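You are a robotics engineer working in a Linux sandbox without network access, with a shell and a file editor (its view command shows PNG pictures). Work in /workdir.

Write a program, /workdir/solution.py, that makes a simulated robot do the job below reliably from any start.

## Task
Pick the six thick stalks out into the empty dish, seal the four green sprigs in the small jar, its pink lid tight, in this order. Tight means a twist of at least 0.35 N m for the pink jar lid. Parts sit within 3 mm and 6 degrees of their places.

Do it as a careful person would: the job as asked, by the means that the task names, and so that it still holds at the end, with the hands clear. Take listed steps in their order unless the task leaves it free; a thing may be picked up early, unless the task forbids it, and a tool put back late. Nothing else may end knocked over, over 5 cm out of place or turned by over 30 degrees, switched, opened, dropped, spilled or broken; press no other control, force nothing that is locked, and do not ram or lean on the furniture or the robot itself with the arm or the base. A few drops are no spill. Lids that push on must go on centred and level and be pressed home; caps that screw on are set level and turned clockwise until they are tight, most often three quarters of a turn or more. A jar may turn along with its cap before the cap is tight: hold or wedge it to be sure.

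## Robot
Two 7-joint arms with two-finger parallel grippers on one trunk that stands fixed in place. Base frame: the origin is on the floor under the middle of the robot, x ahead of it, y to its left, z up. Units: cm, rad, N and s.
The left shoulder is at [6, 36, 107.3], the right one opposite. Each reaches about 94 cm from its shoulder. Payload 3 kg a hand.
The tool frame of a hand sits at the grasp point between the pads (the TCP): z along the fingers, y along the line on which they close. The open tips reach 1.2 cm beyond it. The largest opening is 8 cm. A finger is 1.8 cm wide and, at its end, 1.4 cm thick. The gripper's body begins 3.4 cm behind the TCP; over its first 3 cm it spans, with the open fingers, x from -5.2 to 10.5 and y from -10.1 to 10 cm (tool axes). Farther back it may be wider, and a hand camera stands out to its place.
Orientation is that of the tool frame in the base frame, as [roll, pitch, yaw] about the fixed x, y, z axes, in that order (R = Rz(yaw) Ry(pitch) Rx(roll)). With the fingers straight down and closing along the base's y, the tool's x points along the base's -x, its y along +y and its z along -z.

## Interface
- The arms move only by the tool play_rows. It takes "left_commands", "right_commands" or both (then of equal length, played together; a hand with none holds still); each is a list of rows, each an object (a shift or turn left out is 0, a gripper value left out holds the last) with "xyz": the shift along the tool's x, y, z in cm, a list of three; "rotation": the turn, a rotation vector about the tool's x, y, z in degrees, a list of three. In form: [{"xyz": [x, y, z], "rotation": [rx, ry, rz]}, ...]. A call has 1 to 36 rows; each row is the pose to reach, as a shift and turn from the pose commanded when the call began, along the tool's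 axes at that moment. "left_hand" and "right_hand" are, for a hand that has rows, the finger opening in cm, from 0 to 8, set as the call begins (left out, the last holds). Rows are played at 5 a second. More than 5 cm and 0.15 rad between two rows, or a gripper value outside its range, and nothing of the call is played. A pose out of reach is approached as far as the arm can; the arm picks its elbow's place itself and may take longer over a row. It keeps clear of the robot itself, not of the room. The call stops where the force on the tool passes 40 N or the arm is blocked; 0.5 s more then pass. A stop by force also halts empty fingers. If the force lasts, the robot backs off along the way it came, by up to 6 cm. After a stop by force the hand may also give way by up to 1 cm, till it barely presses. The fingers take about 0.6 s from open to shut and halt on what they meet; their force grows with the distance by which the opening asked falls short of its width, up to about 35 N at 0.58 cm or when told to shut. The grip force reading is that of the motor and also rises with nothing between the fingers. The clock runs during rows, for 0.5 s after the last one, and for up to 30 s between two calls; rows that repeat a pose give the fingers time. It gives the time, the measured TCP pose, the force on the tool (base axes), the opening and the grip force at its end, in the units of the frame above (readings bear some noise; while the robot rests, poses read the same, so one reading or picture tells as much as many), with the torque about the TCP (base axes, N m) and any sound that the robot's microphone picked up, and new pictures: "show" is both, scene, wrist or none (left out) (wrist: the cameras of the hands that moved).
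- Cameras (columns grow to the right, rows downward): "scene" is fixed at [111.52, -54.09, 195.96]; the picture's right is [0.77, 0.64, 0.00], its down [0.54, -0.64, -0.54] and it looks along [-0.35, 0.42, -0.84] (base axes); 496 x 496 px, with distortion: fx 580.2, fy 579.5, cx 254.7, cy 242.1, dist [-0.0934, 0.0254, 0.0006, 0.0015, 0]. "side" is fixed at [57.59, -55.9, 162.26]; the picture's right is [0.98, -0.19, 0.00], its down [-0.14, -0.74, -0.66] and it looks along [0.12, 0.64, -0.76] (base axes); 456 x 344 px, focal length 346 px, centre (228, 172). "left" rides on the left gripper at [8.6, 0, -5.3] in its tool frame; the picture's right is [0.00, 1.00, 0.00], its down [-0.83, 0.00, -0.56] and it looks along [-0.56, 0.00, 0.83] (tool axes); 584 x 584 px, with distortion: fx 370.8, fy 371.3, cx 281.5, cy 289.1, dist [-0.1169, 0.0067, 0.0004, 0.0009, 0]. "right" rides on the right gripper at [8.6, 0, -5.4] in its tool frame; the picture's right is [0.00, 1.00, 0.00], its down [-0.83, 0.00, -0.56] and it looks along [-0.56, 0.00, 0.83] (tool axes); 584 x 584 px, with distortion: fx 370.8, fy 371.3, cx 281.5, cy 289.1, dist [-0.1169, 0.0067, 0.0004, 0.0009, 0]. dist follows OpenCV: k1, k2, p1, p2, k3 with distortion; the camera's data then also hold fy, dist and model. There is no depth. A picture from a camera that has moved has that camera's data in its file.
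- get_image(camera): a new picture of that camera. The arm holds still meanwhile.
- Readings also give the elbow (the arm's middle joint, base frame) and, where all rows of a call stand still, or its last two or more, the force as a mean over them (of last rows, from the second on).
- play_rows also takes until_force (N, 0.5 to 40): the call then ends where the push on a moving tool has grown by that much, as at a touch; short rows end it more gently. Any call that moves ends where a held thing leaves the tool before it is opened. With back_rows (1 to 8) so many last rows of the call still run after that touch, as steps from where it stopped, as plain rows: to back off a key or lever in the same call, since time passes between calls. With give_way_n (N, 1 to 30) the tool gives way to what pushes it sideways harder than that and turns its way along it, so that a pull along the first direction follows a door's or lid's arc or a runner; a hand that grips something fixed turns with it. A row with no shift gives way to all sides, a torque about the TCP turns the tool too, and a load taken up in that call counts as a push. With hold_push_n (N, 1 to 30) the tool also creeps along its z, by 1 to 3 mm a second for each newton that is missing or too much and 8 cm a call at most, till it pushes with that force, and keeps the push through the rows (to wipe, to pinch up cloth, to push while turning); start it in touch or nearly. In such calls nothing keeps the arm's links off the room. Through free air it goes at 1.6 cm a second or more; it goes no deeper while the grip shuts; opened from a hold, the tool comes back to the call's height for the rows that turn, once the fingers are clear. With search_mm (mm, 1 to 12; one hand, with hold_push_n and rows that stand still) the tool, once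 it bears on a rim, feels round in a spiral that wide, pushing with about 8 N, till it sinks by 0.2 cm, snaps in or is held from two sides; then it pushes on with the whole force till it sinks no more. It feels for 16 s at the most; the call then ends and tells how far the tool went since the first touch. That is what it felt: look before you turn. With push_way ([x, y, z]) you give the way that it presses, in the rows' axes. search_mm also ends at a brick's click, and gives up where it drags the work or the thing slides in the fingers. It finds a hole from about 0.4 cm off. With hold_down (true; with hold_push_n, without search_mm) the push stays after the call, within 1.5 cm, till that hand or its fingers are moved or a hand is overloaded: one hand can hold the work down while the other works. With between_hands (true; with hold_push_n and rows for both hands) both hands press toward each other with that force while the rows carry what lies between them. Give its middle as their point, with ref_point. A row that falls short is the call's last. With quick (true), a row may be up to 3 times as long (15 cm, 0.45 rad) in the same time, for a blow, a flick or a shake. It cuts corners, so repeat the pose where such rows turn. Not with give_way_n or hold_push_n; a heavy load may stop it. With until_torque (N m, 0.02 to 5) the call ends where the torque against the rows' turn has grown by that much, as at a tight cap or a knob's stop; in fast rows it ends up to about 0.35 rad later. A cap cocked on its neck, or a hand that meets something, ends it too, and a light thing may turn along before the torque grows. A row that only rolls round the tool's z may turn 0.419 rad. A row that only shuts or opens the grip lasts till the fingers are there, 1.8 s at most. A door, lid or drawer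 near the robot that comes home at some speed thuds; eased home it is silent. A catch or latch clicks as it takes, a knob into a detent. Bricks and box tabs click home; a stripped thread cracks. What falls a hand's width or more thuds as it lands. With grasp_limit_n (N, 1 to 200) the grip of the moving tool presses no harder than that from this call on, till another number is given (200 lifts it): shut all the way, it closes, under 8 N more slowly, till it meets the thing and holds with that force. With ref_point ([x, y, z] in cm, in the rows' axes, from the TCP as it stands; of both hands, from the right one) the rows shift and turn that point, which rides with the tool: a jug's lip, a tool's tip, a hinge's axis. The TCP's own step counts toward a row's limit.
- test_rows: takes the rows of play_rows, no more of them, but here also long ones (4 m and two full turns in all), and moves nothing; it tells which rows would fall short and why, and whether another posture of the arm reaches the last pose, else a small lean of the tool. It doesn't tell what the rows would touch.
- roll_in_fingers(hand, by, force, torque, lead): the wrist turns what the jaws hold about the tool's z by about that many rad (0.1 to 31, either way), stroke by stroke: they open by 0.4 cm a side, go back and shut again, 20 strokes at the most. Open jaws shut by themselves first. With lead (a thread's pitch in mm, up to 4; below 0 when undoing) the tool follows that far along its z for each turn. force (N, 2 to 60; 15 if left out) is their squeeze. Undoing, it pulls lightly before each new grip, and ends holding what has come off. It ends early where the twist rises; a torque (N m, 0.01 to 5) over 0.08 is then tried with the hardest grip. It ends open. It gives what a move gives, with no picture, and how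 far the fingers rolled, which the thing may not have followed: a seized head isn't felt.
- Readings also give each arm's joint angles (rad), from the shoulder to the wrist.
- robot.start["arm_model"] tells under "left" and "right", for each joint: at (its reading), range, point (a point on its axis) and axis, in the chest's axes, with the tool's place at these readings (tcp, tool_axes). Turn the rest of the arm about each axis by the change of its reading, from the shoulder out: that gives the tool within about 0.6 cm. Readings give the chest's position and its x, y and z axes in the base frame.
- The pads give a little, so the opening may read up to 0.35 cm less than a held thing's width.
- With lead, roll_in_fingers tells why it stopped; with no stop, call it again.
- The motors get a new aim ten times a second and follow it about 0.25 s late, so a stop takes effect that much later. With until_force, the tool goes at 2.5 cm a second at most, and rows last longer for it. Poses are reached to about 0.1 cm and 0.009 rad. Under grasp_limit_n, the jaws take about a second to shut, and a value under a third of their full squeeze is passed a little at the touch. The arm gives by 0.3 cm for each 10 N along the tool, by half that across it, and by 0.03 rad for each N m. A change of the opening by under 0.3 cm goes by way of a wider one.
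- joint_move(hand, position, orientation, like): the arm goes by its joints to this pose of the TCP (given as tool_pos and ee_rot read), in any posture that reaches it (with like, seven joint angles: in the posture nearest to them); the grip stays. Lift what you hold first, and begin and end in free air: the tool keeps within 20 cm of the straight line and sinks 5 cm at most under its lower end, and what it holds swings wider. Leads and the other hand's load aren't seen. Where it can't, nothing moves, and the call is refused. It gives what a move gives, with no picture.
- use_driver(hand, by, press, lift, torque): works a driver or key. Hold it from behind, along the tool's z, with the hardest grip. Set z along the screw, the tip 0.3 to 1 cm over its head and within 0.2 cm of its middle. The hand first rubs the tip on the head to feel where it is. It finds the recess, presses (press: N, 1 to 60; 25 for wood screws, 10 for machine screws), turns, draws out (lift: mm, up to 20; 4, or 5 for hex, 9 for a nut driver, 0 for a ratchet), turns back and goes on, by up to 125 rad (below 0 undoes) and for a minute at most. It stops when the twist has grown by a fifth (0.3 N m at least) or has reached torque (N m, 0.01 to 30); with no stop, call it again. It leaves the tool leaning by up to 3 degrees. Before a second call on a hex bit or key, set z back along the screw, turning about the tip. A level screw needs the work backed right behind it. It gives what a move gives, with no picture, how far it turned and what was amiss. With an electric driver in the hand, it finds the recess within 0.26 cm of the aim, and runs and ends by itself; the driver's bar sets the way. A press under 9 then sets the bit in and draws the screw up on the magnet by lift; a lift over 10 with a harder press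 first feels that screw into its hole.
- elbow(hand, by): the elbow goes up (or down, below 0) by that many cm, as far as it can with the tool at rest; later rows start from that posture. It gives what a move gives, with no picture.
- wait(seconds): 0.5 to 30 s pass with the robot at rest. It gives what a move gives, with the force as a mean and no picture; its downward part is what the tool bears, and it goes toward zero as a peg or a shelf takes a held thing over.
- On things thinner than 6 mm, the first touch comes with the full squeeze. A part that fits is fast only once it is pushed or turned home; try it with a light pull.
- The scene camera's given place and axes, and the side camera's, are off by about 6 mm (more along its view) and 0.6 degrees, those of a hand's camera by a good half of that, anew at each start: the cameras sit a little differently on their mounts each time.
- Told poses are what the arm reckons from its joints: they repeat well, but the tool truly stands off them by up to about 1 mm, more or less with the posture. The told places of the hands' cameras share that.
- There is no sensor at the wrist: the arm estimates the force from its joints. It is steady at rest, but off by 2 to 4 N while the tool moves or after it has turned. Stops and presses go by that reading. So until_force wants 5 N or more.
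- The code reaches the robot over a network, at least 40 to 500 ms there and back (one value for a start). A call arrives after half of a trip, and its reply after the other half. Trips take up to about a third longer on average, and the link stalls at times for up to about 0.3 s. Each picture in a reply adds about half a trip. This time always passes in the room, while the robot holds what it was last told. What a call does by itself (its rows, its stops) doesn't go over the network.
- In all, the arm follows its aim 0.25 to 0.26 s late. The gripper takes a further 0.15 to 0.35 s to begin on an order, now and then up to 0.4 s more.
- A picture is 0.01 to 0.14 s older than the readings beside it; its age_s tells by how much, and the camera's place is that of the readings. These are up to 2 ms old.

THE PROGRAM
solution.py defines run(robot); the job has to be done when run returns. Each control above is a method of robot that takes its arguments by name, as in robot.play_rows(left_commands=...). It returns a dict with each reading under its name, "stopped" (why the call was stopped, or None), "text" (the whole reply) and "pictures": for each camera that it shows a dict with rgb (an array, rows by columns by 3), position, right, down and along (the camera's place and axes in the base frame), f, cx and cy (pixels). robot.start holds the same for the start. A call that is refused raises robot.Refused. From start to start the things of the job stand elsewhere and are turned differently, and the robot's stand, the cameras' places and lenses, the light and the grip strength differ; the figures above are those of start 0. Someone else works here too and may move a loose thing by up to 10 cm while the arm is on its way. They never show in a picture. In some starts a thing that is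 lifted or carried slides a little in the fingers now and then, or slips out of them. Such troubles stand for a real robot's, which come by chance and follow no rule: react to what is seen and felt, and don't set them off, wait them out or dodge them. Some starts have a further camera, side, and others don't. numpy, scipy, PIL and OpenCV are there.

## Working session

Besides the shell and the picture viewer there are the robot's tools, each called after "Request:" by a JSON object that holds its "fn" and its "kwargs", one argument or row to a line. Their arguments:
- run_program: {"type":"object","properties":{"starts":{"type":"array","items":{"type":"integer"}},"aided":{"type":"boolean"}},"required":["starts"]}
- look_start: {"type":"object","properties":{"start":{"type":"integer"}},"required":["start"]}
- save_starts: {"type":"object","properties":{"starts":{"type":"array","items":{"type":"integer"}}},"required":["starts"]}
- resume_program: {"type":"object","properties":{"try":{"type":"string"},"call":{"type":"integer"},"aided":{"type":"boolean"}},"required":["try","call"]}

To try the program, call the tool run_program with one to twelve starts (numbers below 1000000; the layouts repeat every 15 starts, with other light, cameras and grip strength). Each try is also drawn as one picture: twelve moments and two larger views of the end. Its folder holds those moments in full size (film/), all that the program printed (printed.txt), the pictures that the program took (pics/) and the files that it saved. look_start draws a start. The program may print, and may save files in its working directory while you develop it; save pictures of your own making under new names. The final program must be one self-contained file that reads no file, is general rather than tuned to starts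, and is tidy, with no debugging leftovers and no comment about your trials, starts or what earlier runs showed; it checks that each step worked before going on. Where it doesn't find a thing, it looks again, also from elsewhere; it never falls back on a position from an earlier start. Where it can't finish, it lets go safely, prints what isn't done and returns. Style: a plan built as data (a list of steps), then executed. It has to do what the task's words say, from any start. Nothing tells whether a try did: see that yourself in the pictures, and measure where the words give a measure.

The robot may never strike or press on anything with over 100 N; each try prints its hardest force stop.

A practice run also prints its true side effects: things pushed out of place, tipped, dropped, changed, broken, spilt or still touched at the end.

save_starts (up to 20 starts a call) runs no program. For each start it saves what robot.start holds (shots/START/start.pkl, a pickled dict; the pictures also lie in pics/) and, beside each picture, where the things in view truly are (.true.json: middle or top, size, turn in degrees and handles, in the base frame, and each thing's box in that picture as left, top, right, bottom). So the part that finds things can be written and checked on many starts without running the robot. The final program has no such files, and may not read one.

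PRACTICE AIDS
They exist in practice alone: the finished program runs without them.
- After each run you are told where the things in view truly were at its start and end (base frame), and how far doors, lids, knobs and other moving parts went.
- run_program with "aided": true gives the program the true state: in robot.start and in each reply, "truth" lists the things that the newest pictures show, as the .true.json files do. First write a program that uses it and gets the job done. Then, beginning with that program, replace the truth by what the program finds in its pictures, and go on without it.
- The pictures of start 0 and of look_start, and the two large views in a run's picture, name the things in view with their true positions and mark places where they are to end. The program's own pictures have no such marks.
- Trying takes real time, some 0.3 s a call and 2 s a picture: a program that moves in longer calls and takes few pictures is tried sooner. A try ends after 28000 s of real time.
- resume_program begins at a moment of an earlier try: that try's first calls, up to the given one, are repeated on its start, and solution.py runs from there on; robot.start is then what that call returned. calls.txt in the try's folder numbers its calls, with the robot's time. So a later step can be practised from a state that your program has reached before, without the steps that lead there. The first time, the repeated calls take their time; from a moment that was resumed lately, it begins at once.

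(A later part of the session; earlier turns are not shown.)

Request:
{"fn": "run_program", "kwargs": {
  "starts": [45,46,47,48,49,51,52,53,55,56,57,59],
  "aided": true
}}

```text
start 45: the program ran to its end; ended at 1289 s after 435 calls; force stops 0; side effects: none; picture: runs/016_start45/film.png
truly, at the start (base frame, cm): empty steel dish middle [75.3, -23.3, 77.5], turned -89.0 degrees; thick stalk middle [74.1, 11.9, 76.6], turned 74.0 degrees; thick stalk middle [78.0, -12.1, 76.3], turned 4.0 degrees; thick stalk middle [76.3, 1.7, 76.6], turned -40.0 degrees; thick stalk middle [67.3, -1.8, 76.6], turned -82.0 degrees; thick stalk middle [59.1, 4.4, 76.3], turned 91.0 degrees; thick stalk middle [67.5, 13.2, 76.6], turned -54.0 degrees; sample jar middle [78.9, 33.7, 80.4], turned 0.0 degrees; green sprig middle [74.6, 26.0, 76.9], turned 98.0 degrees; green sprig middle [69.2, 40.3, 76.9], turned 121.0 degrees; green sprig middle [84.8, -9.1, 76.9], turned 97.0 degrees; green sprig middle [60.6, -12.0, 76.9], turned -14.0 degrees; pink jar lid middle [64.7, 29.5, 76.8], turned -74.0 degrees; teapot lid middle [86.0, -58.3, 101.4], turned -80.0 degrees; teapot middle [86.0, -58.0, 95.7], turned -80.0 degrees; picking tray middle [72.5, 6.0, 78.2], turned 0.0 degrees
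truly, at the end (base frame, cm): empty steel dish middle [75.3, -23.4, 77.5], turned -89.0 degrees; thick stalk middle [70.6, -20.4, 76.6], turned 46.0 degrees; thick stalk middle [80.1, -25.3, 76.6], turned 45.0 degrees; thick stalk middle [73.4, -25.7, 76.6], turned -136.0 degrees; thick stalk middle [72.6, -21.7, 76.6], turned -135.0 degrees; thick stalk middle [77.9, -23.0, 76.6], turned 46.0 degrees; thick stalk middle [72.5, -25.5, 76.6], turned -135.0 degrees; sample jar middle [71.1, 6.1, 80.8], turned 157.0 degrees; green sprig middle [71.7, 5.2, 78.6], turned 72.0 degrees; green sprig middle [69.8, 5.4, 78.3], turned -169.0 degrees; green sprig middle [71.1, 6.3, 80.1], turned -77.0 degrees; green sprig middle [70.8, 7.6, 77.8], turned -158.0 degrees; pink jar lid middle [70.9, 6.1, 84.9], turned 69.0 degrees; picking tray middle [73.0, 5.7, 78.2], turned 0.0 degrees; open packing jar middle [97.5, 18.5, 81.2], turned -75.0 degrees; small screw lid middle [91.0, 26.0, 76.7], turned -90.0 degrees
truly, parts that move: scale tare button slides from 0 (shut) to 2 (open) mm: -0 at the start, -0 to -0 on the way, -0 at the end; syrup pump slides from 0 (shut) to 13 (open) mm: -0 at the start, -0 to -0 on the way, -0 at the end
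 817 SETBACK the fingers did not close on a sprig alone
1284 TEXT left heard: thud let_go run | real 2089s cpu 67s pics 129

start 46: the program ran to its end; ended at 1094 s after 468 calls; force stops 0; side effects: none; picture: runs/016_start46/film.png
truly, at the start (base frame, cm): empty steel dish middle [66.7, -24.1, 77.5], turned -104.0 degrees; thick stalk middle [63.9, -0.2, 76.6], turned 159.0 degrees; thick stalk middle [54.6, 3.2, 76.3], turned -101.0 degrees; thick stalk middle [73.4, 15.1, 76.6], turned -108.0 degrees; thick stalk middle [69.5, -11.2, 76.3], turned -177.0 degrees; thick stalk middle [81.3, 35.8, 76.3], turned 138.0 degrees; thick stalk middle [74.4, 26.4, 76.3], turned -169.0 degrees; sample jar middle [72.7, 32.8, 80.4], turned 94.0 degrees; green sprig middle [62.5, 40.4, 76.9], turned 93.0 degrees; green sprig middle [82.3, 16.5, 76.9], turned -46.0 degrees; green sprig middle [56.8, 24.0, 76.9], turned -26.0 degrees; green sprig middle [67.5, 39.8, 76.9], turned 27.0 degrees; pink jar lid middle [64.1, 30.8, 76.8], turned -92.0 degrees; picking tray middle [67.5, 6.0, 78.2], turned 0.0 degrees
truly, at the end (base frame, cm): empty steel dish middle [66.7, -24.1, 77.5], turned -104.0 degrees; thick stalk middle [67.7, -25.5, 76.6], turned 54.0 degrees; thick stalk middle [71.1, -25.3, 76.6], turned -126.0 degrees; thick stalk middle [61.9, -23.8, 76.6], turned 33.0 degrees; thick stalk middle [72.5, -27.1, 76.6], turned 53.0 degrees; thick stalk middle [63.6, -24.7, 76.6], turned 28.0 degrees; thick stalk middle [64.7, -20.7, 76.6], turned 170.0 degrees; sample jar middle [64.2, 3.5, 80.7], turned -64.0 degrees; green sprig middle [64.6, 2.6, 79.7], turned -67.0 degrees; green sprig middle [65.2, 3.1, 77.9], turned 28.0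 degrees; green sprig middle [62.8, 3.2, 78.1], turned -84.0 degrees; green sprig middle [64.4, 5.0, 78.4], turned 166.0 degrees; pink jar lid middle [64.2, 3.5, 84.8], turned 60.0 degrees; picking tray middle [67.7, 2.9, 78.2], turned -2.0 degrees; tea scoop middle [94.5, 0.0, 77.7], turned -8.0 degrees; open packing jar middle [92.5, 18.5, 81.2], turned -75.0 degrees
truly, parts that move: syrup pump slides from 0 (shut) to 13 (open) mm: -0 at the start, -0 to -0 on the way, -0 at the end; scale tare button slides from 0 (shut) to 2 (open) mm: -0 at the start, -0 to -0 on the way, -0 at the end; scale power button slides from 0 (shut) to 2 (open) mm: -0 at the start, -0 to -0 on the way, -0 at the end
 163 SETBACK the load slipped out of the fingers
 219 SETBACK the load slipped out of the fingers
 822 SETBACK the tray has moved
1091 TEXT left heard: thud let_go run | real 1961s cpu 84s pics 153

start 47: the program ran to its end; ended at 35 s after 14 calls; force stops 0; side effects: none; picture: runs/016_start47/film.png
truly, at the start (base frame, cm): empty steel dish middle [72.4, 21.7, 77.5], turned -42.0 degrees; thick stalk middle [59.8, 41.0, 76.6], turned -65.0 degrees; thick stalk middle [51.0, 26.1, 76.3], turned 139.0 degrees; thick stalk middle [70.1, 36.7, 76.3], turned -128.0 degrees; thick stalk middle [42.8, 44.1, 76.6], turned -46.0 degrees; thick stalk middle [41.0, 71.2, 76.3], turned 145.0 degrees; thick stalk middle [33.3, 44.0, 76.3], turned 136.0 degrees; sample jar middle [39.8, 63.8, 80.4], turned -50.0 degrees; green sprig middle [32.9, 71.1, 76.9], turned -38.0 degrees; green sprig middle [39.5, 51.3, 77.2], turned -167.0 degrees; green sprig middle [43.2, 33.7, 76.9], turned 24.0 degrees; green sprig middle [52.7, 55.5, 77.2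], turned 131.0 degrees; pink jar lid middle [31.0, 57.1, 76.8], turned -50.0 degrees; picking tray middle [51.6, 46.1, 78.2], turned 45.0 degrees
truly, at the end (base frame, cm): empty steel dish middle [72.4, 21.7, 77.5], turned -42.0 degrees; thick stalk middle [59.8, 41.0, 76.6], turned -65.0 degrees; thick stalk middle [51.0, 26.1, 76.3], turned 139.0 degrees; thick stalk middle [70.1, 36.7, 76.3], turned -128.0 degrees; thick stalk middle [42.8, 44.1, 76.6], turned -46.0 degrees; thick stalk middle [41.0, 71.2, 76.3], turned 145.0 degrees; thick stalk middle [33.3, 44.0, 76.3], turned 136.0 degrees; sample jar middle [39.8, 63.8, 80.4], turned -50.0 degrees; green sprig middle [32.9, 71.1, 76.9], turned -38.0 degrees; green sprig middle [39.5, 51.3, 77.2], turned -167.0 degrees; green sprig middle [43.2, 33.7, 76.9], turned 24.0 degrees; green sprig middle [52.7, 55.5, 77.2], turned 131.0 degrees; pink jar lid middle [31.0, 57.1, 76.8], turned -50.0 degrees
AttributeError: 'NoneType' object has no attribute 'table' | real 46s cpu 2s pics 5

start 48: the program ran to its end; ended at 997 s after 366 calls; force stops 0; side effects: none; picture: runs/016_start48/film.png
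truly, at the start (base frame, cm): empty steel dish middle [62.0, -18.4, 77.5], turned 2.0 degrees; thick stalk middle [74.6, 11.6, 76.6], turned 108.0 degrees; thick stalk middle [73.2, 20.4, 76.6], turned 113.0 degrees; thick stalk middle [64.5, 0.4, 76.6], turned 167.0 degrees; thick stalk middle [54.5, 5.3, 76.3], turned -87.0 degrees; thick stalk middle [55.0, 43.9, 76.3], turned 37.0 degrees; thick stalk middle [63.5, 11.1, 76.6], turned -127.0 degrees; sample jar middle [76.4, 37.4, 80.4], turned -4.0 degrees; green sprig middle [82.9, 21.3, 76.9], turned -131.0 degrees; green sprig middle [61.3, 47.4, 76.9], turned 130.0 degrees; green sprig middle [69.3, 31.0, 76.9], turned -68.0 degrees; green sprig middle [53.6, 15.2, 76.9], turned -110.0 degrees; pink jar lid middle [62.7, 34.7, 76.8], turned -89.0 degrees; picking tray middle [67.5, 11.0, 78.2], turned 0.0 degrees; batch card middle [88.5, -20.0, 76.1], turned -87.0 degrees; teapot middle [81.0, -53.0, 95.7], turned -80.0 degrees
truly, at the end (base frame, cm): empty steel dish middle [62.0, -18.4, 77.5], turned 2.0 degrees; thick stalk middle [60.4, -24.5, 76.6], turned -133.0 degrees; thick stalk middle [61.9, -15.1, 76.6], turned 73.0 degrees; thick stalk middle [59.0, -14.0, 76.6], turned 69.0 degrees; thick stalk middle [60.3, -15.5, 76.6], turned -111.0 degrees; thick stalk middle [63.8, -15.4, 76.6], turned -112.0 degrees; thick stalk middle [63.6, -21.4, 76.6], turned -110.0 degrees; sample jar middle [64.9, 11.6, 80.7], turned 44.0 degrees; green sprig middle [66.4, 11.0, 78.6], turned -121.0 degrees; green sprig middle [63.6, 11.5, 79.4], turned 125.0 degrees; green sprig middle [64.3, 10.3, 78.0], turned -33.0 degrees; green sprig middle [64.7, 12.8, 77.7], turned -14.0 degrees; pink jar lid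 middle [64.9, 11.6, 84.9], turned 139.0 degrees; picking tray middle [67.8, 10.9, 78.2], turned 0.0 degrees; open packing jar middle [92.5, 23.5, 81.2], turned -75.0 degrees; small screw lid middle [86.0, 31.0, 76.7], turned -90.0 degrees
truly, parts that move: syrup pump slides from 0 (shut) to 13 (open) mm: -0 at the start, -0 to -0 on the way, -0 at the end; scale tare button slides from 0 (shut) to 2 (open) mm: -0 at the start, -0 to -0 on the way, -0 at the end; scale power button slides from 0 (shut) to 2 (open) mm: -0 at the start, -0 to -0 on the way, -0 at the end
 477 SETBACK no stalk lies there
 992 TEXT left heard: thud, thud let_go run | real 1739s cpu 54s pics 119

start 49: the program ran to its end; ended at 926 s after 378 calls; force stops 0; side effects: none; picture: runs/016_start49/film.png
truly, at the start (base frame, cm): empty steel dish middle [68.8, -22.2, 77.5], turned -101.0 degrees; thick stalk middle [54.3, 5.5, 76.3], turned 75.0 degrees; thick stalk middle [69.7, 6.1, 76.6], turned -80.0 degrees; thick stalk middle [73.3, -3.4, 76.6], turned -81.0 degrees; thick stalk middle [68.8, 15.6, 76.6], turned -97.0 degrees; thick stalk middle [76.0, 37.3, 76.3], turned -17.0 degrees; thick stalk middle [56.5, 26.1, 76.3], turned 75.0 degrees; sample jar middle [73.4, 30.4, 80.4], turned -77.0 degrees; green sprig middle [74.7, 13.4, 77.2], turned 67.0 degrees; green sprig middle [82.1, 6.4, 76.9], turned 169.0 degrees; green sprig middle [82.7, 15.1, 76.9], turned -53.0 degrees; green sprig middle [65.6, -2.9, 77.2], turned 95.0 degrees; pink jar lid middle [65.1, 28.5, 76.8], turned -77.0 degrees; picking tray middle [67.5, 6.0, 78.2], turned 0.0 degrees; small screw lid middle [86.0, 26.0, 76.7], turned -90.0 degrees
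truly, at the end (base frame, cm): empty steel dish middle [68.8, -22.2, 77.5], turned -101.0 degrees; thick stalk middle [72.1, -22.9, 76.6], turned 60.0 degrees; thick stalk middle [71.9, -22.0, 77.0], turned -101.0 degrees; thick stalk middle [75.1, -23.9, 76.6], turned -105.0 degrees; thick stalk middle [67.2, -23.4, 76.6], turned -146.0 degrees; thick stalk middle [66.6, -18.8, 76.6], turned -11.0 degrees; thick stalk middle [64.9, -24.1, 76.6], turned 34.0 degrees; sample jar middle [64.7, 6.3, 80.7], turned -164.0 degrees; green sprig middle [65.7, 5.9, 78.1], turned 103.0 degrees; green sprig middle [65.3, 7.6, 79.2], turned 152.0 degrees; green sprig middle [63.5, 6.4, 78.0], turned 110.0 degrees; green sprig middle [64.5, 4.9, 79.7], turned -7.0 degrees; pink jar lid middle [64.7, 6.3, 84.7], turned 99.0 degrees; picking tray middle [67.8, 6.0, 78.2], turned 0.0 degrees; open packing jar middle [92.5, 18.5, 81.2], turned -75.0 degrees; small screw lid middle [86.0, 26.0, 76.7], turned -90.0 degrees
truly, parts that move: syrup pump slides from 0 (shut) to 13 (open) mm: -0 at the start, -0 to -0 on the way, -0 at the end; scale tare button slides from 0 (shut) to 2 (open) mm: -0 at the start, -0 to -0 on the way, -0 at the end; scale power button slides from 0 (shut) to 2 (open) mm: -0 at the start, -0 to -0 on the way, -0 at the end
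 468 SETBACK no stalk lies there
 922 TEXT left heard: thud let_go run | real 1706s cpu 55s pics 122

start 51: the program ran to its end; ended at 922 s after 363 calls; force stops 0; side effects: none; picture: runs/016_start51/film.png
truly, at the start (base frame, cm): empty steel dish middle [69.5, -22.3, 77.5], turned -79.0 degrees; thick stalk middle [62.1, 16.8, 76.6], turned -33.0 degrees; thick stalk middle [69.6, -0.8, 76.6], turned 1.0 degrees; thick stalk middle [83.3, 11.7, 76.3], turned 53.0 degrees; thick stalk middle [72.4, -4.6, 76.6], turned 163.0 degrees; thick stalk middle [78.4, 30.2, 76.3], turned -116.0 degrees; thick stalk middle [57.1, 24.8, 76.3], turned -161.0 degrees; sample jar middle [74.7, 40.9, 80.4], turned 95.0 degrees; green sprig middle [53.8, 5.4, 76.9], turned 106.0 degrees; green sprig middle [61.0, 39.1, 76.9], turned -126.0 degrees; green sprig middle [53.7, 13.2, 76.9], turned 102.0 degrees; green sprig middle [81.4, 2.6, 76.9], turned 96.0 degrees; pink jar lid middle [63.0, 30.9, 76.8], turned -87.0 degrees; picking tray middle [67.5, 6.0, 78.2], turned 0.0 degrees; batch card middle [88.5, -25.0, 76.1], turned -87.0 degrees; tongs middle [96.6, -8.4, 77.5], turned 2.0 degrees
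truly, at the end (base frame, cm): empty steel dish middle [69.5, -22.3, 77.5], turned -79.0 degrees; thick stalk middle [65.1, -26.5, 76.6], turned 146.0 degrees; thick stalk middle [74.0, -21.6, 76.6], turned 100.0 degrees; thick stalk middle [69.6, -21.4, 76.6], turned -33.0 degrees; thick stalk middle [75.6, -21.1, 76.6], turned -78.0 degrees; thick stalk middle [66.8, -20.8, 76.6], turned 146.0 degrees; thick stalk middle [65.2, -23.3, 76.6], turned 150.0 degrees; sample jar middle [74.8, 40.9, 80.4], turned 95.0 degrees; green sprig middle [73.9, 41.9, 78.7], turned 105.0 degrees; green sprig middle [75.9, 40.1, 79.0], turned -132.0 degrees; green sprig middle [75.9, 41.8, 77.4], turned -58.0 degrees; green sprig middle [74.4, 40.0, 77.3], turned -98.0 degrees; pink jar lid middle [74.8, 40.9, 84.7], turned 62.0 degrees; small screw lid middle [86.0, 26.0, 76.7], turned -90.0 degrees; leaf crumb middle [90.0, 52.0, 76.1], turned -80.0 degrees; open packing jar middle [92.5, 18.5, 81.2], turned -75.0 degrees
truly, parts that move: syrup pump slides from 0 (shut) to 13 (open) mm: -0 at the start, -0 to -0 on the way, -0 at the end; scale tare button slides from 0 (shut) to 2 (open) mm: -0 at the start, -0 to -0 on the way, -0 at the end; scale power button slides from 0 (shut) to 2 (open) mm: -0 at the start, -0 to -0 on the way, -0 at the end; kettle switch turns from 0 (shut) to 14 (open) degrees: 0 at the start, 0 to 0 on the way, 0 at the end
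 336 SETBACK no stalk lies there
Stopped: the lid did not go onto the neck. Not done: screw the lid onto the jar; tighten the lid; take the hands away. | real 1670s cpu 55s pics 119

start 52: the program ran to its end; ended at 1390 s after 626 calls; force stops 0; side effects: none; picture: runs/016_start52/film.png
truly, at the start (base frame, cm): empty steel dish middle [69.0, -26.7, 77.5], turned -91.0 degrees; thick stalk middle [63.4, -2.7, 76.6], turned -98.0 degrees; thick stalk middle [75.7, -14.8, 76.3], turned -161.0 degrees; thick stalk middle [81.9, 16.9, 76.3], turned 149.0 degrees; thick stalk middle [82.8, 1.1, 76.3], turned -72.0 degrees; thick stalk middle [66.3, 41.2, 76.3], turned -61.0 degrees; thick stalk middle [60.3, 3.0, 76.6], turned 97.0 degrees; sample jar middle [74.6, 29.7, 80.4], turned 154.0 degrees; green sprig middle [59.0, 31.0, 76.9], turned -115.0 degrees; green sprig middle [55.0, 9.3, 76.9], turned -100.0 degrees; green sprig middle [58.3, 23.7, 76.9], turned 14.0 degrees; green sprig middle [70.2, 6.7, 77.2], turned -16.0 degrees; pink jar lid middle [66.3, 27.6, 76.8], turned -83.0 degrees; picking tray middle [67.5, 6.0, 78.2], turned 0.0 degrees; batch card middle [88.5, -25.0, 76.1], turned -87.0 degrees; small screw lid middle [86.0, 26.0, 76.7], turned -90.0 degrees
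truly, at the end (base frame, cm): empty steel dish middle [69.0, -26.7, 77.5], turned -91.0 degrees; thick stalk middle [64.5, -29.6, 76.6], turned -24.0 degrees; thick stalk middle [72.0, -28.1, 76.6], turned -136.0 degrees; thick stalk middle [66.5, -25.6, 76.6], turned -5.0 degrees; thick stalk middle [82.8, 1.1, 76.3], turned -72.0 degrees; thick stalk middle [66.5, -23.6, 76.6], turned 0.0 degrees; thick stalk middle [76.6, -26.8, 76.6], turned -92.0 degrees; sample jar middle [74.6, 29.7, 80.4], turned 154.0 degrees; green sprig middle [59.0, 31.0, 76.9], turned -115.0 degrees; green sprig middle [58.3, 23.7, 76.9], turned 14.0 degrees; green sprig middle [69.0, 6.6, 77.2], turned -13.0 degrees; pink jar lid middle [66.3, 27.6, 76.8], turned -83.0 degrees; picking tray middle [66.3, 6.0, 78.2], turned 0.0 degrees; tea scoop middle [94.5, 0.0, 77.7], turned -8.0 degrees; tongs middle [96.6, -8.4, 77.5], turned 2.0 degrees; open packing jar middle [92.5, 18.5, 81.2], turned -75.0 degrees
truly, parts that move: syrup pump slides from 0 (shut) to 13 (open) mm: -0 at the start, -0 to -0 on the way, -0 at the end; scale tare button slides from 0 (shut) to 2 (open) mm: -0 at the start, -0 to -0 on the way, -0 at the end; scale power button slides from 0 (shut) to 2 (open) mm: -0 at the start, -0 to -0 on the way, -0 at the end
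 106 SETBACK there is no room for the hand at a stalk
 488 SETBACK there is no room for the hand at a stalk
 597 SETBACK there is no room for the hand at a stalk
 715 SETBACK there is no room for the hand at a stalk
 823 SETBACK there is no room for the hand at a stalk
 936 SETBACK there is no room for the hand at a stalk
1047 SETBACK there is no room for the hand at a stalk
1160 SETBACK no stalk lies there
Stopped: only 5 of the 6 stalks are in the dish. Not done: pick the six stalks into the dish; put the four sprigs into the jar; screw the lid onto the jar; tighten the lid; take the hands away. | real 2612s cpu 186s pics 259

start 53: the program ran to its end; ended at 771 s after 316 calls; force stops 0; side effects: none; picture: runs/016_start53/film.png
truly, at the start (base frame, cm): empty steel dish middle [65.3, -24.3, 77.5], turned -90.0 degrees; thick stalk middle [80.3, -5.4, 76.3], turned -102.0 degrees; thick stalk middle [65.7, 4.2, 76.6], turned -34.0 degrees; thick stalk middle [74.9, 1.8, 76.6], turned 96.0 degrees; thick stalk middle [61.9, -2.4, 76.6], turned -81.0 degrees; thick stalk middle [61.6, 12.0, 76.6], turned 41.0 degrees; thick stalk middle [67.8, -2.8, 76.6], turned 108.0 degrees; sample jar middle [62.8, 44.1, 80.4], turned -142.0 degrees; green sprig middle [77.2, 27.0, 76.9], turned 143.0 degrees; green sprig middle [71.1, 41.5, 76.9], turned 30.0 degrees; green sprig middle [67.2, 26.5, 76.9], turned -118.0 degrees; green sprig middle [57.0, 25.4, 76.9], turned -54.0 degrees; pink jar lid middle [65.2, 34.8, 76.8], turned -78.0 degrees; picking tray middle [66.9, 5.4, 78.2], turned 1.0 degrees
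truly, at the end (base frame, cm): empty steel dish middle [65.3, -24.3, 77.5], turned -90.0 degrees; thick stalk middle [68.4, -24.3, 76.6], turned -135.0 degrees; thick stalk middle [65.5, -24.4, 76.6], turned -135.0 degrees; thick stalk middle [66.9, -20.0, 76.6], turned -179.0 degrees; thick stalk middle [70.1, -25.5, 76.6], turned -135.0 degrees; thick stalk middle [59.1, -23.0, 76.6], turned 68.0 degrees; thick stalk middle [60.4, -24.5, 76.6], turned 69.0 degrees; sample jar middle [64.6, 6.7, 81.2], turned -52.0 degrees; green sprig middle [63.6, 6.7, 79.7], turned -159.0 degrees; green sprig middle [65.9, 7.7, 79.1], turned 108.0 degrees; green sprig middle [64.4, 6.0, 77.9], turned 8.0 degrees; green sprig middle [63.5, 8.5, 78.5], turned 33.0 degrees; pink jar lid middle [64.8, 5.8, 85.3], turned 73.0 degrees; picking tray middle [66.9, 5.4, 78.2], turned 0.0 degrees; open packing jar middle [92.5, 18.5, 81.2], turned -75.0 degrees; small screw lid middle [86.0, 26.0, 76.7], turned -90.0 degrees
truly, parts that move: syrup pump slides from 0 (shut) to 13 (open) mm: -0 at the start, -0 to -0 on the way, -0 at the end; scale tare button slides from 0 (shut) to 2 (open) mm: -0 at the start, -0 to -0 on the way, -0 at the end
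 767 TEXT left heard: thud let_go run | real 1395s cpu 38s pics 94

start 55: the program ran to its end; ended at 1617 s after 663 calls; force stops 0; side effects: none; picture: runs/016_start55/film.png
truly, at the start (base frame, cm): empty steel dish middle [73.7, -14.6, 77.5], turned -114.0 degrees; thick stalk middle [77.5, 16.0, 76.6], turned -98.0 degrees; thick stalk middle [73.1, 18.9, 76.6], turned 82.0 degrees; thick stalk middle [86.4, 12.8, 76.3], turned -132.0 degrees; thick stalk middle [59.0, 7.0, 76.3], turned 84.0 degrees; thick stalk middle [64.8, 8.4, 76.6], turned -100.0 degrees; thick stalk middle [77.9, 38.4, 76.3], turned -26.0 degrees; sample jar middle [75.0, 46.9, 80.4], turned 70.0 degrees; green sprig middle [84.6, 43.0, 76.9], turned -160.0 degrees; green sprig middle [86.8, 28.0, 76.9], turned 57.0 degrees; green sprig middle [76.6, 22.8, 77.2], turned -95.0 degrees; green sprig middle [72.1, 7.7, 77.2], turned -90.0 degrees; pink jar lid middle [67.8, 40.3, 76.8], turned -71.0 degrees; picking tray middle [72.5, 16.0, 78.2], turned 0.0 degrees
truly, at the end (base frame, cm): empty steel dish middle [73.3, -14.4, 77.5], turned -114.0 degrees; thick stalk middle [72.2, -14.0, 76.6], turned -116.0 degrees; thick stalk middle [76.7, -14.4, 76.6], turned 22.0 degrees; thick stalk middle [69.0, -12.9, 76.6], turned 67.0 degrees; thick stalk middle [70.1, -12.9, 76.6], turned 66.0 degrees; thick stalk middle [64.5, 8.4, 76.6], turned -101.0 degrees; thick stalk middle [67.0, -11.9, 76.6], turned -114.0 degrees; sample jar middle [75.0, 46.9, 80.4], turned 70.0 degrees; green sprig middle [84.6, 43.0, 76.9], turned -160.0 degrees; green sprig middle [86.8, 28.0, 76.9], turned 57.0 degrees; green sprig middle [77.7, 22.7, 77.3], turned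 -90.0 degrees; green sprig middle [71.9, 7.7, 77.2], turned -87.0 degrees; pink jar lid middle [67.8, 40.3, 76.8], turned -71.0 degrees; teapot middle [86.0, -48.0, 95.7], turned -80.0 degrees; teapot lid middle [86.1, -48.3, 101.4], turned -80.0 degrees; batch card middle [93.5, -15.0, 76.1], turned -87.0 degrees
truly, parts that move: syrup pump slides from 0 (shut) to 13 (open) mm: -0 at the start, -0 to -0 on the way, -0 at the end; scale tare button slides from 0 (shut) to 2 (open) mm: -0 at the start, -0 to -0 on the way, -0 at the end; scale power button slides from 0 (shut) to 2 (open) mm: -0 at the start, -0 to -0 on the way, -0 at the end
 355 SETBACK no stalk lies there
 534 SETBACK there is no room for the hand at a stalk
 646 SETBACK there is no room for the hand at a stalk
 763 SETBACK there is no room for the hand at a stalk
 884 SETBACK there is no room for the hand at a stalk
 996 SETBACK there is no room for the hand at a stalk
1139 SETBACK the fingers did not close on a stalk alone
1271 SETBACK no stalk lies there
Stopped: only 5 of the 6 stalks are in the dish. Not done: pick the six stalks into the dish; put the four sprigs into the jar; screw the lid onto the jar; tighten the lid; take the hands away. | real 2849s cpu 182s pics 268

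start 56: the program ran to its end; ended at 857 s after 356 calls; force stops 0; side effects: sprig does not stay where it was left; sprig jar/cap does not stay where it was left; picture: runs/016_start56/film.png
truly, at the start (base frame, cm): empty steel dish middle [66.6, -26.7, 77.5], turned 85.0 degrees; thick stalk middle [82.8, 5.5, 76.3], turned 82.0 degrees; thick stalk middle [66.3, 4.8, 76.6], turned -35.0 degrees; thick stalk middle [73.1, -2.2, 76.6], turned -76.0 degrees; thick stalk middle [67.5, -13.1, 76.3], turned -180.0 degrees; thick stalk middle [74.8, 10.8, 76.6], turned 103.0 degrees; thick stalk middle [66.4, 14.9, 76.6], turned 53.0 degrees; sample jar middle [77.1, 30.1, 80.4], turned 103.0 degrees; green sprig middle [75.2, 37.4, 76.9], turned 110.0 degrees; green sprig middle [53.7, 3.6, 76.9], turned -179.0 degrees; green sprig middle [77.9, -12.7, 76.9], turned -29.0 degrees; green sprig middle [61.2, -0.5, 77.2], turned 159.0 degrees; pink jar lid middle [62.2, 33.3, 76.8], turned -97.0 degrees; small screw lid middle [86.0, 26.0, 76.7], turned -90.0 degrees; picking tray middle [67.5, 6.0, 78.2], turned 0.0 degrees; open packing jar middle [92.5, 18.5, 81.2], turned -75.0 degrees
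truly, at the end (base frame, cm): empty steel dish middle [66.6, -26.7, 77.5], turned 85.0 degrees; thick stalk middle [65.0, -26.4, 76.6], turned -117.0 degrees; thick stalk middle [68.0, -26.7, 76.6], turned -117.0 degrees; thick stalk middle [69.8, -26.3, 76.6], turned -117.0 degrees; thick stalk middle [62.2, -26.2, 76.6], turned -117.0 degrees; thick stalk middle [60.7, -24.9, 76.6], turned 63.0 degrees; thick stalk middle [71.2, -26.8, 76.6], turned 62.0 degrees; sample jar middle [61.5, 10.9, 81.5], turned 110.0 degrees; green sprig middle [60.6, 10.6, 80.6], turned -4.0 degrees; green sprig middle [62.8, 9.5, 79.1], turned 41.0 degrees; green sprig middle [61.4, 11.1, 78.4], turned -92.0 degrees; green sprig middle [63.2, 11.8, 80.0], turned -53.0 degrees; pink jar lid middle [60.1, 11.2, 85.2], turned 80.0 degrees; picking tray middle [67.3, 6.2, 78.2], turned -2.0 degrees; open packing jar middle [92.5, 18.5, 81.2], turned -75.0 degrees; small screw lid middle [86.0, 26.0, 76.7], turned -90.0 degrees
truly, parts that move: syrup pump slides from 0 (shut) to 13 (open) mm: -0 at the start, -0 to -0 on the way, -0 at the end; scale tare button slides from 0 (shut) to 2 (open) mm: -0 at the start, -0 to -0 on the way, -0 at the end
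 463 SETBACK no stalk lies there
 853 TEXT left heard: thud let_go run | real 1628s cpu 43s pics 106

start 57: the program ran to its end; ended at 821 s after 328 calls; force stops 0; side effects: none; picture: runs/016_start57/film.png
truly, at the start (base frame, cm): empty steel dish middle [70.1, -24.2, 77.5], turned 117.0 degrees; thick stalk middle [69.2, 27.3, 76.3], turned -37.0 degrees; thick stalk middle [53.6, 23.5, 76.3], turned -109.0 degrees; thick stalk middle [71.0, -3.0, 76.6], turned 40.0 degrees; thick stalk middle [63.0, 0.5, 76.6], turned 104.0 degrees; thick stalk middle [54.8, -5.1, 76.3], turned 103.0 degrees; thick stalk middle [54.0, 5.1, 76.3], turned -107.0 degrees; sample jar middle [72.2, 35.8, 80.4], turned 33.0 degrees; green sprig middle [83.2, 34.4, 76.9], turned -53.0 degrees; green sprig middle [82.2, 16.4, 76.9], turned -108.0 degrees; green sprig middle [73.7, 3.0, 77.2], turned 114.0 degrees; green sprig middle [72.3, 15.0, 77.2], turned -162.0 degrees; pink jar lid middle [60.7, 31.3, 76.8], turned -114.0 degrees; picking tray middle [67.5, 6.0, 78.2], turned 0.0 degrees; batch card middle [88.5, -25.0, 76.1], turned -87.0 degrees; tongs middle [96.6, -8.4, 77.5], turned 2.0 degrees
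truly, at the end (base frame, cm): empty steel dish middle [70.1, -24.2, 77.5], turned 117.0 degrees; thick stalk middle [72.1, -19.6, 76.6], turned -18.0 degrees; thick stalk middle [75.5, -24.7, 76.6], turned 50.0 degrees; thick stalk middle [68.0, -26.8, 76.6], turned 51.0 degrees; thick stalk middle [73.4, -24.2, 76.6], turned -130.0 degrees; sample jar middle [65.3, 6.2, 80.7], turned -14.0 degrees; green sprig middle [66.6, 6.1, 77.8], turned 108.0 degrees; green sprig middle [66.3, 7.2, 79.7], turned -44.0 degrees; green sprig middle [65.1, 4.9, 78.7], turned 38.0 degrees; green sprig middle [64.4, 7.2, 77.9], turned -115.0 degrees; pink jar lid middle [65.3, 6.2, 84.6], turned 114.0 degrees; picking tray middle [67.5, 5.9, 78.2], turned -1.0 degrees; open packing jar middle [92.5, 18.5, 81.2], turned -75.0 degrees; small screw lid middle [86.0, 26.0, 76.7], turned -90.0 degrees; tea scoop middle [94.5, 0.0, 77.7], turned -8.0 degrees; tongs middle [96.6, -8.4, 77.5], turned 2.0 degrees
truly, parts that move: syrup pump slides from 0 (shut) to 13 (open) mm: -0 at the start, -0 to -0 on the way, -0 at the end; scale tare button slides from 0 (shut) to 2 (open) mm: -0 at the start, -0 to -0 on the way, -0 at the end
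 817 TEXT left heard: thud let_go run | real 1469s cpu 43s pics 98

start 59: the program ran to its end; ended at 927 s after 337 calls; force stops 0; side effects: none; picture: runs/016_start59/film.png
truly, at the start (base frame, cm): empty steel dish middle [65.6, -22.0, 77.5], turned -91.0 degrees; thick stalk middle [78.3, 27.8, 76.3], turned -77.0 degrees; thick stalk middle [66.3, 4.8, 76.6], turned -35.0 degrees; thick stalk middle [81.9, 16.4, 76.3], turned -95.0 degrees; thick stalk middle [80.5, -1.9, 76.3], turned 94.0 degrees; thick stalk middle [82.1, 6.9, 76.3], turned -117.0 degrees; thick stalk middle [66.1, 38.2, 76.3], turned 41.0 degrees; sample jar middle [73.0, 29.5, 80.4], turned -90.0 degrees; green sprig middle [76.8, 42.0, 76.9], turned -67.0 degrees; green sprig middle [85.4, 34.1, 76.9], turned -162.0 degrees; green sprig middle [54.7, -8.4, 76.9], turned -88.0 degrees; green sprig middle [59.1, 39.7, 76.9], turned -146.0 degrees; pink jar lid middle [62.0, 30.0, 76.8], turned -90.0 degrees; picking tray middle [67.5, 6.0, 78.2], turned 0.0 degrees
truly, at the end (base frame, cm): empty steel dish middle [65.6, -22.0, 77.5], turned -91.0 degrees; thick stalk middle [61.3, -22.0, 76.6], turned -46.0 degrees; thick stalk middle [68.5, -25.0, 76.6], turned 179.0 degrees; thick stalk middle [62.4, -20.1, 76.6], turned 134.0 degrees; thick stalk middle [61.3, -24.7, 76.6], turned -26.0 degrees; thick stalk middle [66.0, -20.8, 76.6], turned 137.0 degrees; thick stalk middle [68.8, -20.7, 76.6], turned 134.0 degrees; sample jar middle [68.7, 50.4, 80.4], turned -71.0 degrees; green sprig middle [76.8, 42.0, 76.9], turned -67.0 degrees; green sprig middle [85.4, 34.1, 76.9], turned -162.0 degrees; green sprig middle [54.4, -8.7, 76.9], turned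 -87.0 degrees; green sprig middle [59.1, 39.7, 76.9], turned -146.0 degrees; pink jar lid middle [62.0, 30.0, 76.8], turned -90.0 degrees; picking tray middle [69.9, 5.8, 78.2], turned 0.0 degrees; batch card middle [88.5, -25.0, 76.1], turned -87.0 degrees; tea scoop middle [94.5, 0.0, 77.7], turned -8.0 degrees
truly, parts that move: syrup pump slides from 0 (shut) to 13 (open) mm: -0 at the start, -0 to -0 on the way, -0 at the end; scale tare button slides from 0 (shut) to 2 (open) mm: -0 at the start, -0 to -0 on the way, -0 at the end; scale power button slides from 0 (shut) to 2 (open) mm: -0 at the start, -0 to -0 on the way, -0 at the end
 542 SETBACK the fingers did not close on a stalk alone
 926 TEXT left heard: thud let_go run | real 1681s cpu 65s pics 105
```

```bash
cd /workdir; wc -l src/*.py; for s in 45 47 51 52 55 59; do echo == $s; tail -n 12 runs/016_start$s/log.txt | cut -c1-260; done
```

```text
   84 src/a_head.py
  199 src/b_view.py
  170 src/c_arm.py
  137 src/d_find.py
  167 src/e_small.py
  171 src/f_grasp.py
  529 src/g_job.py
 1457 total
== 45
1180 jar [78.8  33.71] 0.24 err [-0.1   0.01]
1189 jar [78.76 33.71] 0.25 err [-0.14  0.01]
1199 lid [64.6  29.46] 0.85
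1199 err [-0.1  -0.04]
1202 jar [78.84 33.71] 0.36 err [-0.06  0.01]
1216 jar [78.8  33.71] 0.47 err [-0.1   0.01]
1246 lid on -0.06 [1.2, 0.9, -0.1]
1254 screwed [78.82 33.56 85.13] [-6.2, 5.6, 5.2] [-0.16, -0.3, 0.35] 5.85
1271 screwed [78.89 33.55 84.8 ] [-3.3, 0.0, 7.1] [-0.22, -0.16, 0.08] 5.88
1282 TEXT right right hand out of reach, approached as far as the arm can: row 12 (row 12: joint 5 at its end (1 is at the shoulder); short by 3.8 cm and 0.14 rad) run run
Stopped: the arm fell short. Not done: tighten the lid; take the hands away.
1284 TEXT left heard: thud let_go run
== 47
    try: _run(robot)
         ~~~~^^^^^^^
  File "solution.py", line 1455, in run
    job.let_go()
    ~~~~~~~~~~^^
  File "solution.py", line 1356, in let_go
    arm.move(at_height(arm.place, max(arm.place[2], self.ceiling)), step=2)
                                                    ^^^^^^^^^^^^
  File "solution.py", line 954, in ceiling
    return self.bench.table + TRAVEL_HEIGHT
           ^^^^^^^^^^^^^^^^
AttributeError: 'NoneType' object has no attribute 'table'
== 51
 833   plan l sh0.0/0.0 sk0 lean[0. 0.] w3.4 c0.0
 840   sight sp0.91@61.2,39.2(-0.2,0.13,-2)
 849   touch -0.07
 854   width 1.90
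 860 jar [74.78 40.85] 0.20 err [ 0.08 -0.05]
 868 jar [74.78 40.89] 0.23 err [ 0.08 -0.01]
 877 lid [63.06 30.89] 0.86
 877 err [ 0.06 -0.01]
 879 jar [74.7  40.81] 0.36 err [-0.   -0.09]
 892 jar [74.78 40.85] 0.42 err [ 0.08 -0.05]
 918 lid on 0.88 [0.9, 0.5, 0.0]
Stopped: the lid did not go onto the neck. Not done: screw the lid onto the jar; tighten the lid; take the hands away.
== 52
1338 st0.97@82.7,1.2(-0.1,-0.03,0) st0.10@74.9,6.0(none) sp0.90@54.9,9.4(-0.1,-0.09,1) sp0.88@58.2,23.6(-0.1,-0.06,0) sp0.86@59.0,31.0(-0.0,0.04,7) sp0.63@69.7,6.7(-0.4,-0.01,-33)
1338 big jar [92.47 18.39] 0.39
1338 PIECE 5 st0.97@82.7,1.2(-0.1,-0.03,0)
1360    tray [67.37  5.99] 0.17 0.89
1360   sight st0.99@82.8,1.1(-0.0,-0.03,0)
1360   plan l sh-2.4/0.0 sk-60 lean[-6.  7.] w5.6 cinf
1360 slide tray [-1.2 -0. ] 0.02
1383    tray [66.22  6.  ] -0.06 0.88
1383   sight st0.99@82.8,1.1(-0.0,-0.03,0)
1383   plan l sh-2.4/0.0 sk-60 lean[-6.  7.] w5.6 cinf
1383 SETBACK there is no room for the hand at a stalk
Stopped: only 5 of the 6 stalks are in the dish. Not done: pick the six stalks into the dish; put the four sprigs into the jar; screw the lid onto the jar; tighten the lid; take the hands away.
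== 55
1474 big jar [97.71 28.27] 0.50
1474 PIECE 5 st0.68@64.5,8.4(0.0,0.04,-1)
1509    tray [72.46 15.88] -1.15 0.80
1509   sight st0.67@64.5,8.3(0.1,0.04,-1)
1509   plan l sh-2.4/0.0 sk-60 lean[-6.  7.] w5.6 cinf
1509 SETBACK there is no room for the hand at a stalk
1575 UNTANGLE [-2.374, 0.927, 2.478, 2.377, -0.517, 1.571, 0.543] [-0.276, 0.284, 0.075, 1.88, -0.026, 0.979, 0.026] None
1600 survey 9 table 75.98 tray (array([72.42, 15.81]), np.float64(0.8263055962541164)) dish (array([ 73.4 , -14.44]), np.float64(0.8278099520826527)) jar [75.08 46.79] 0.55
1600 lid [67.89 40.24] 0.67
1600 st0.76@64.5,8.3(0.1,0.05,-2) st0.37@64.3,9.6(-1.1,-0.46,9) st0.15@63.9,8.1(0.4,-0.53,-14) st0.08@69.1,19.6(0.7,1.10,24) sp0.90@86.9,28.0(0.0,-0.08,1) sp0.89@84.8,42.9(-0.1,0.11,2) sp0.88@77.6,22.6(0.1,-0.13,0) sp0.84@71.9,7.7(-0.0,-0.02,-2)
1600 big jar [97.72 28.3 ] 0.48
Stopped: only 5 of the 6 stalks are in the dish. Not done: pick the six stalks into the dish; put the four sprigs into the jar; screw the lid onto the jar; tighten the lid; take the hands away.
== 59
 854   sight sp0.90@54.2,-8.6(-0.1,-0.09,-1)
 854   plan l sh0.0/0.0 sk90 lean[6. 0.] w4.2 c2.4
 854 slide tray [3.2  0.01] 0.05
 890    tray [69.75  5.89] 0.67 0.81
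 890    dish [ 65.65 -21.81] -91.12 0.81
 890   sight sp0.90@54.2,-8.6(-0.1,-0.08,-2)
 890   plan l sh0.0/0.0 sk0 lean[-0.  8.] w3.4 c0.7
 907   sight sp0.92@54.2,-8.5(-0.2,-0.05,-3)
 917   touch None
 921   width 1.95
Stopped: it found no way there; nothing moved. Not done: put the four sprigs into the jar; screw the lid onto the jar; tighten the lid; take the hands away.
 926 TEXT left heard: thud let_go run
```

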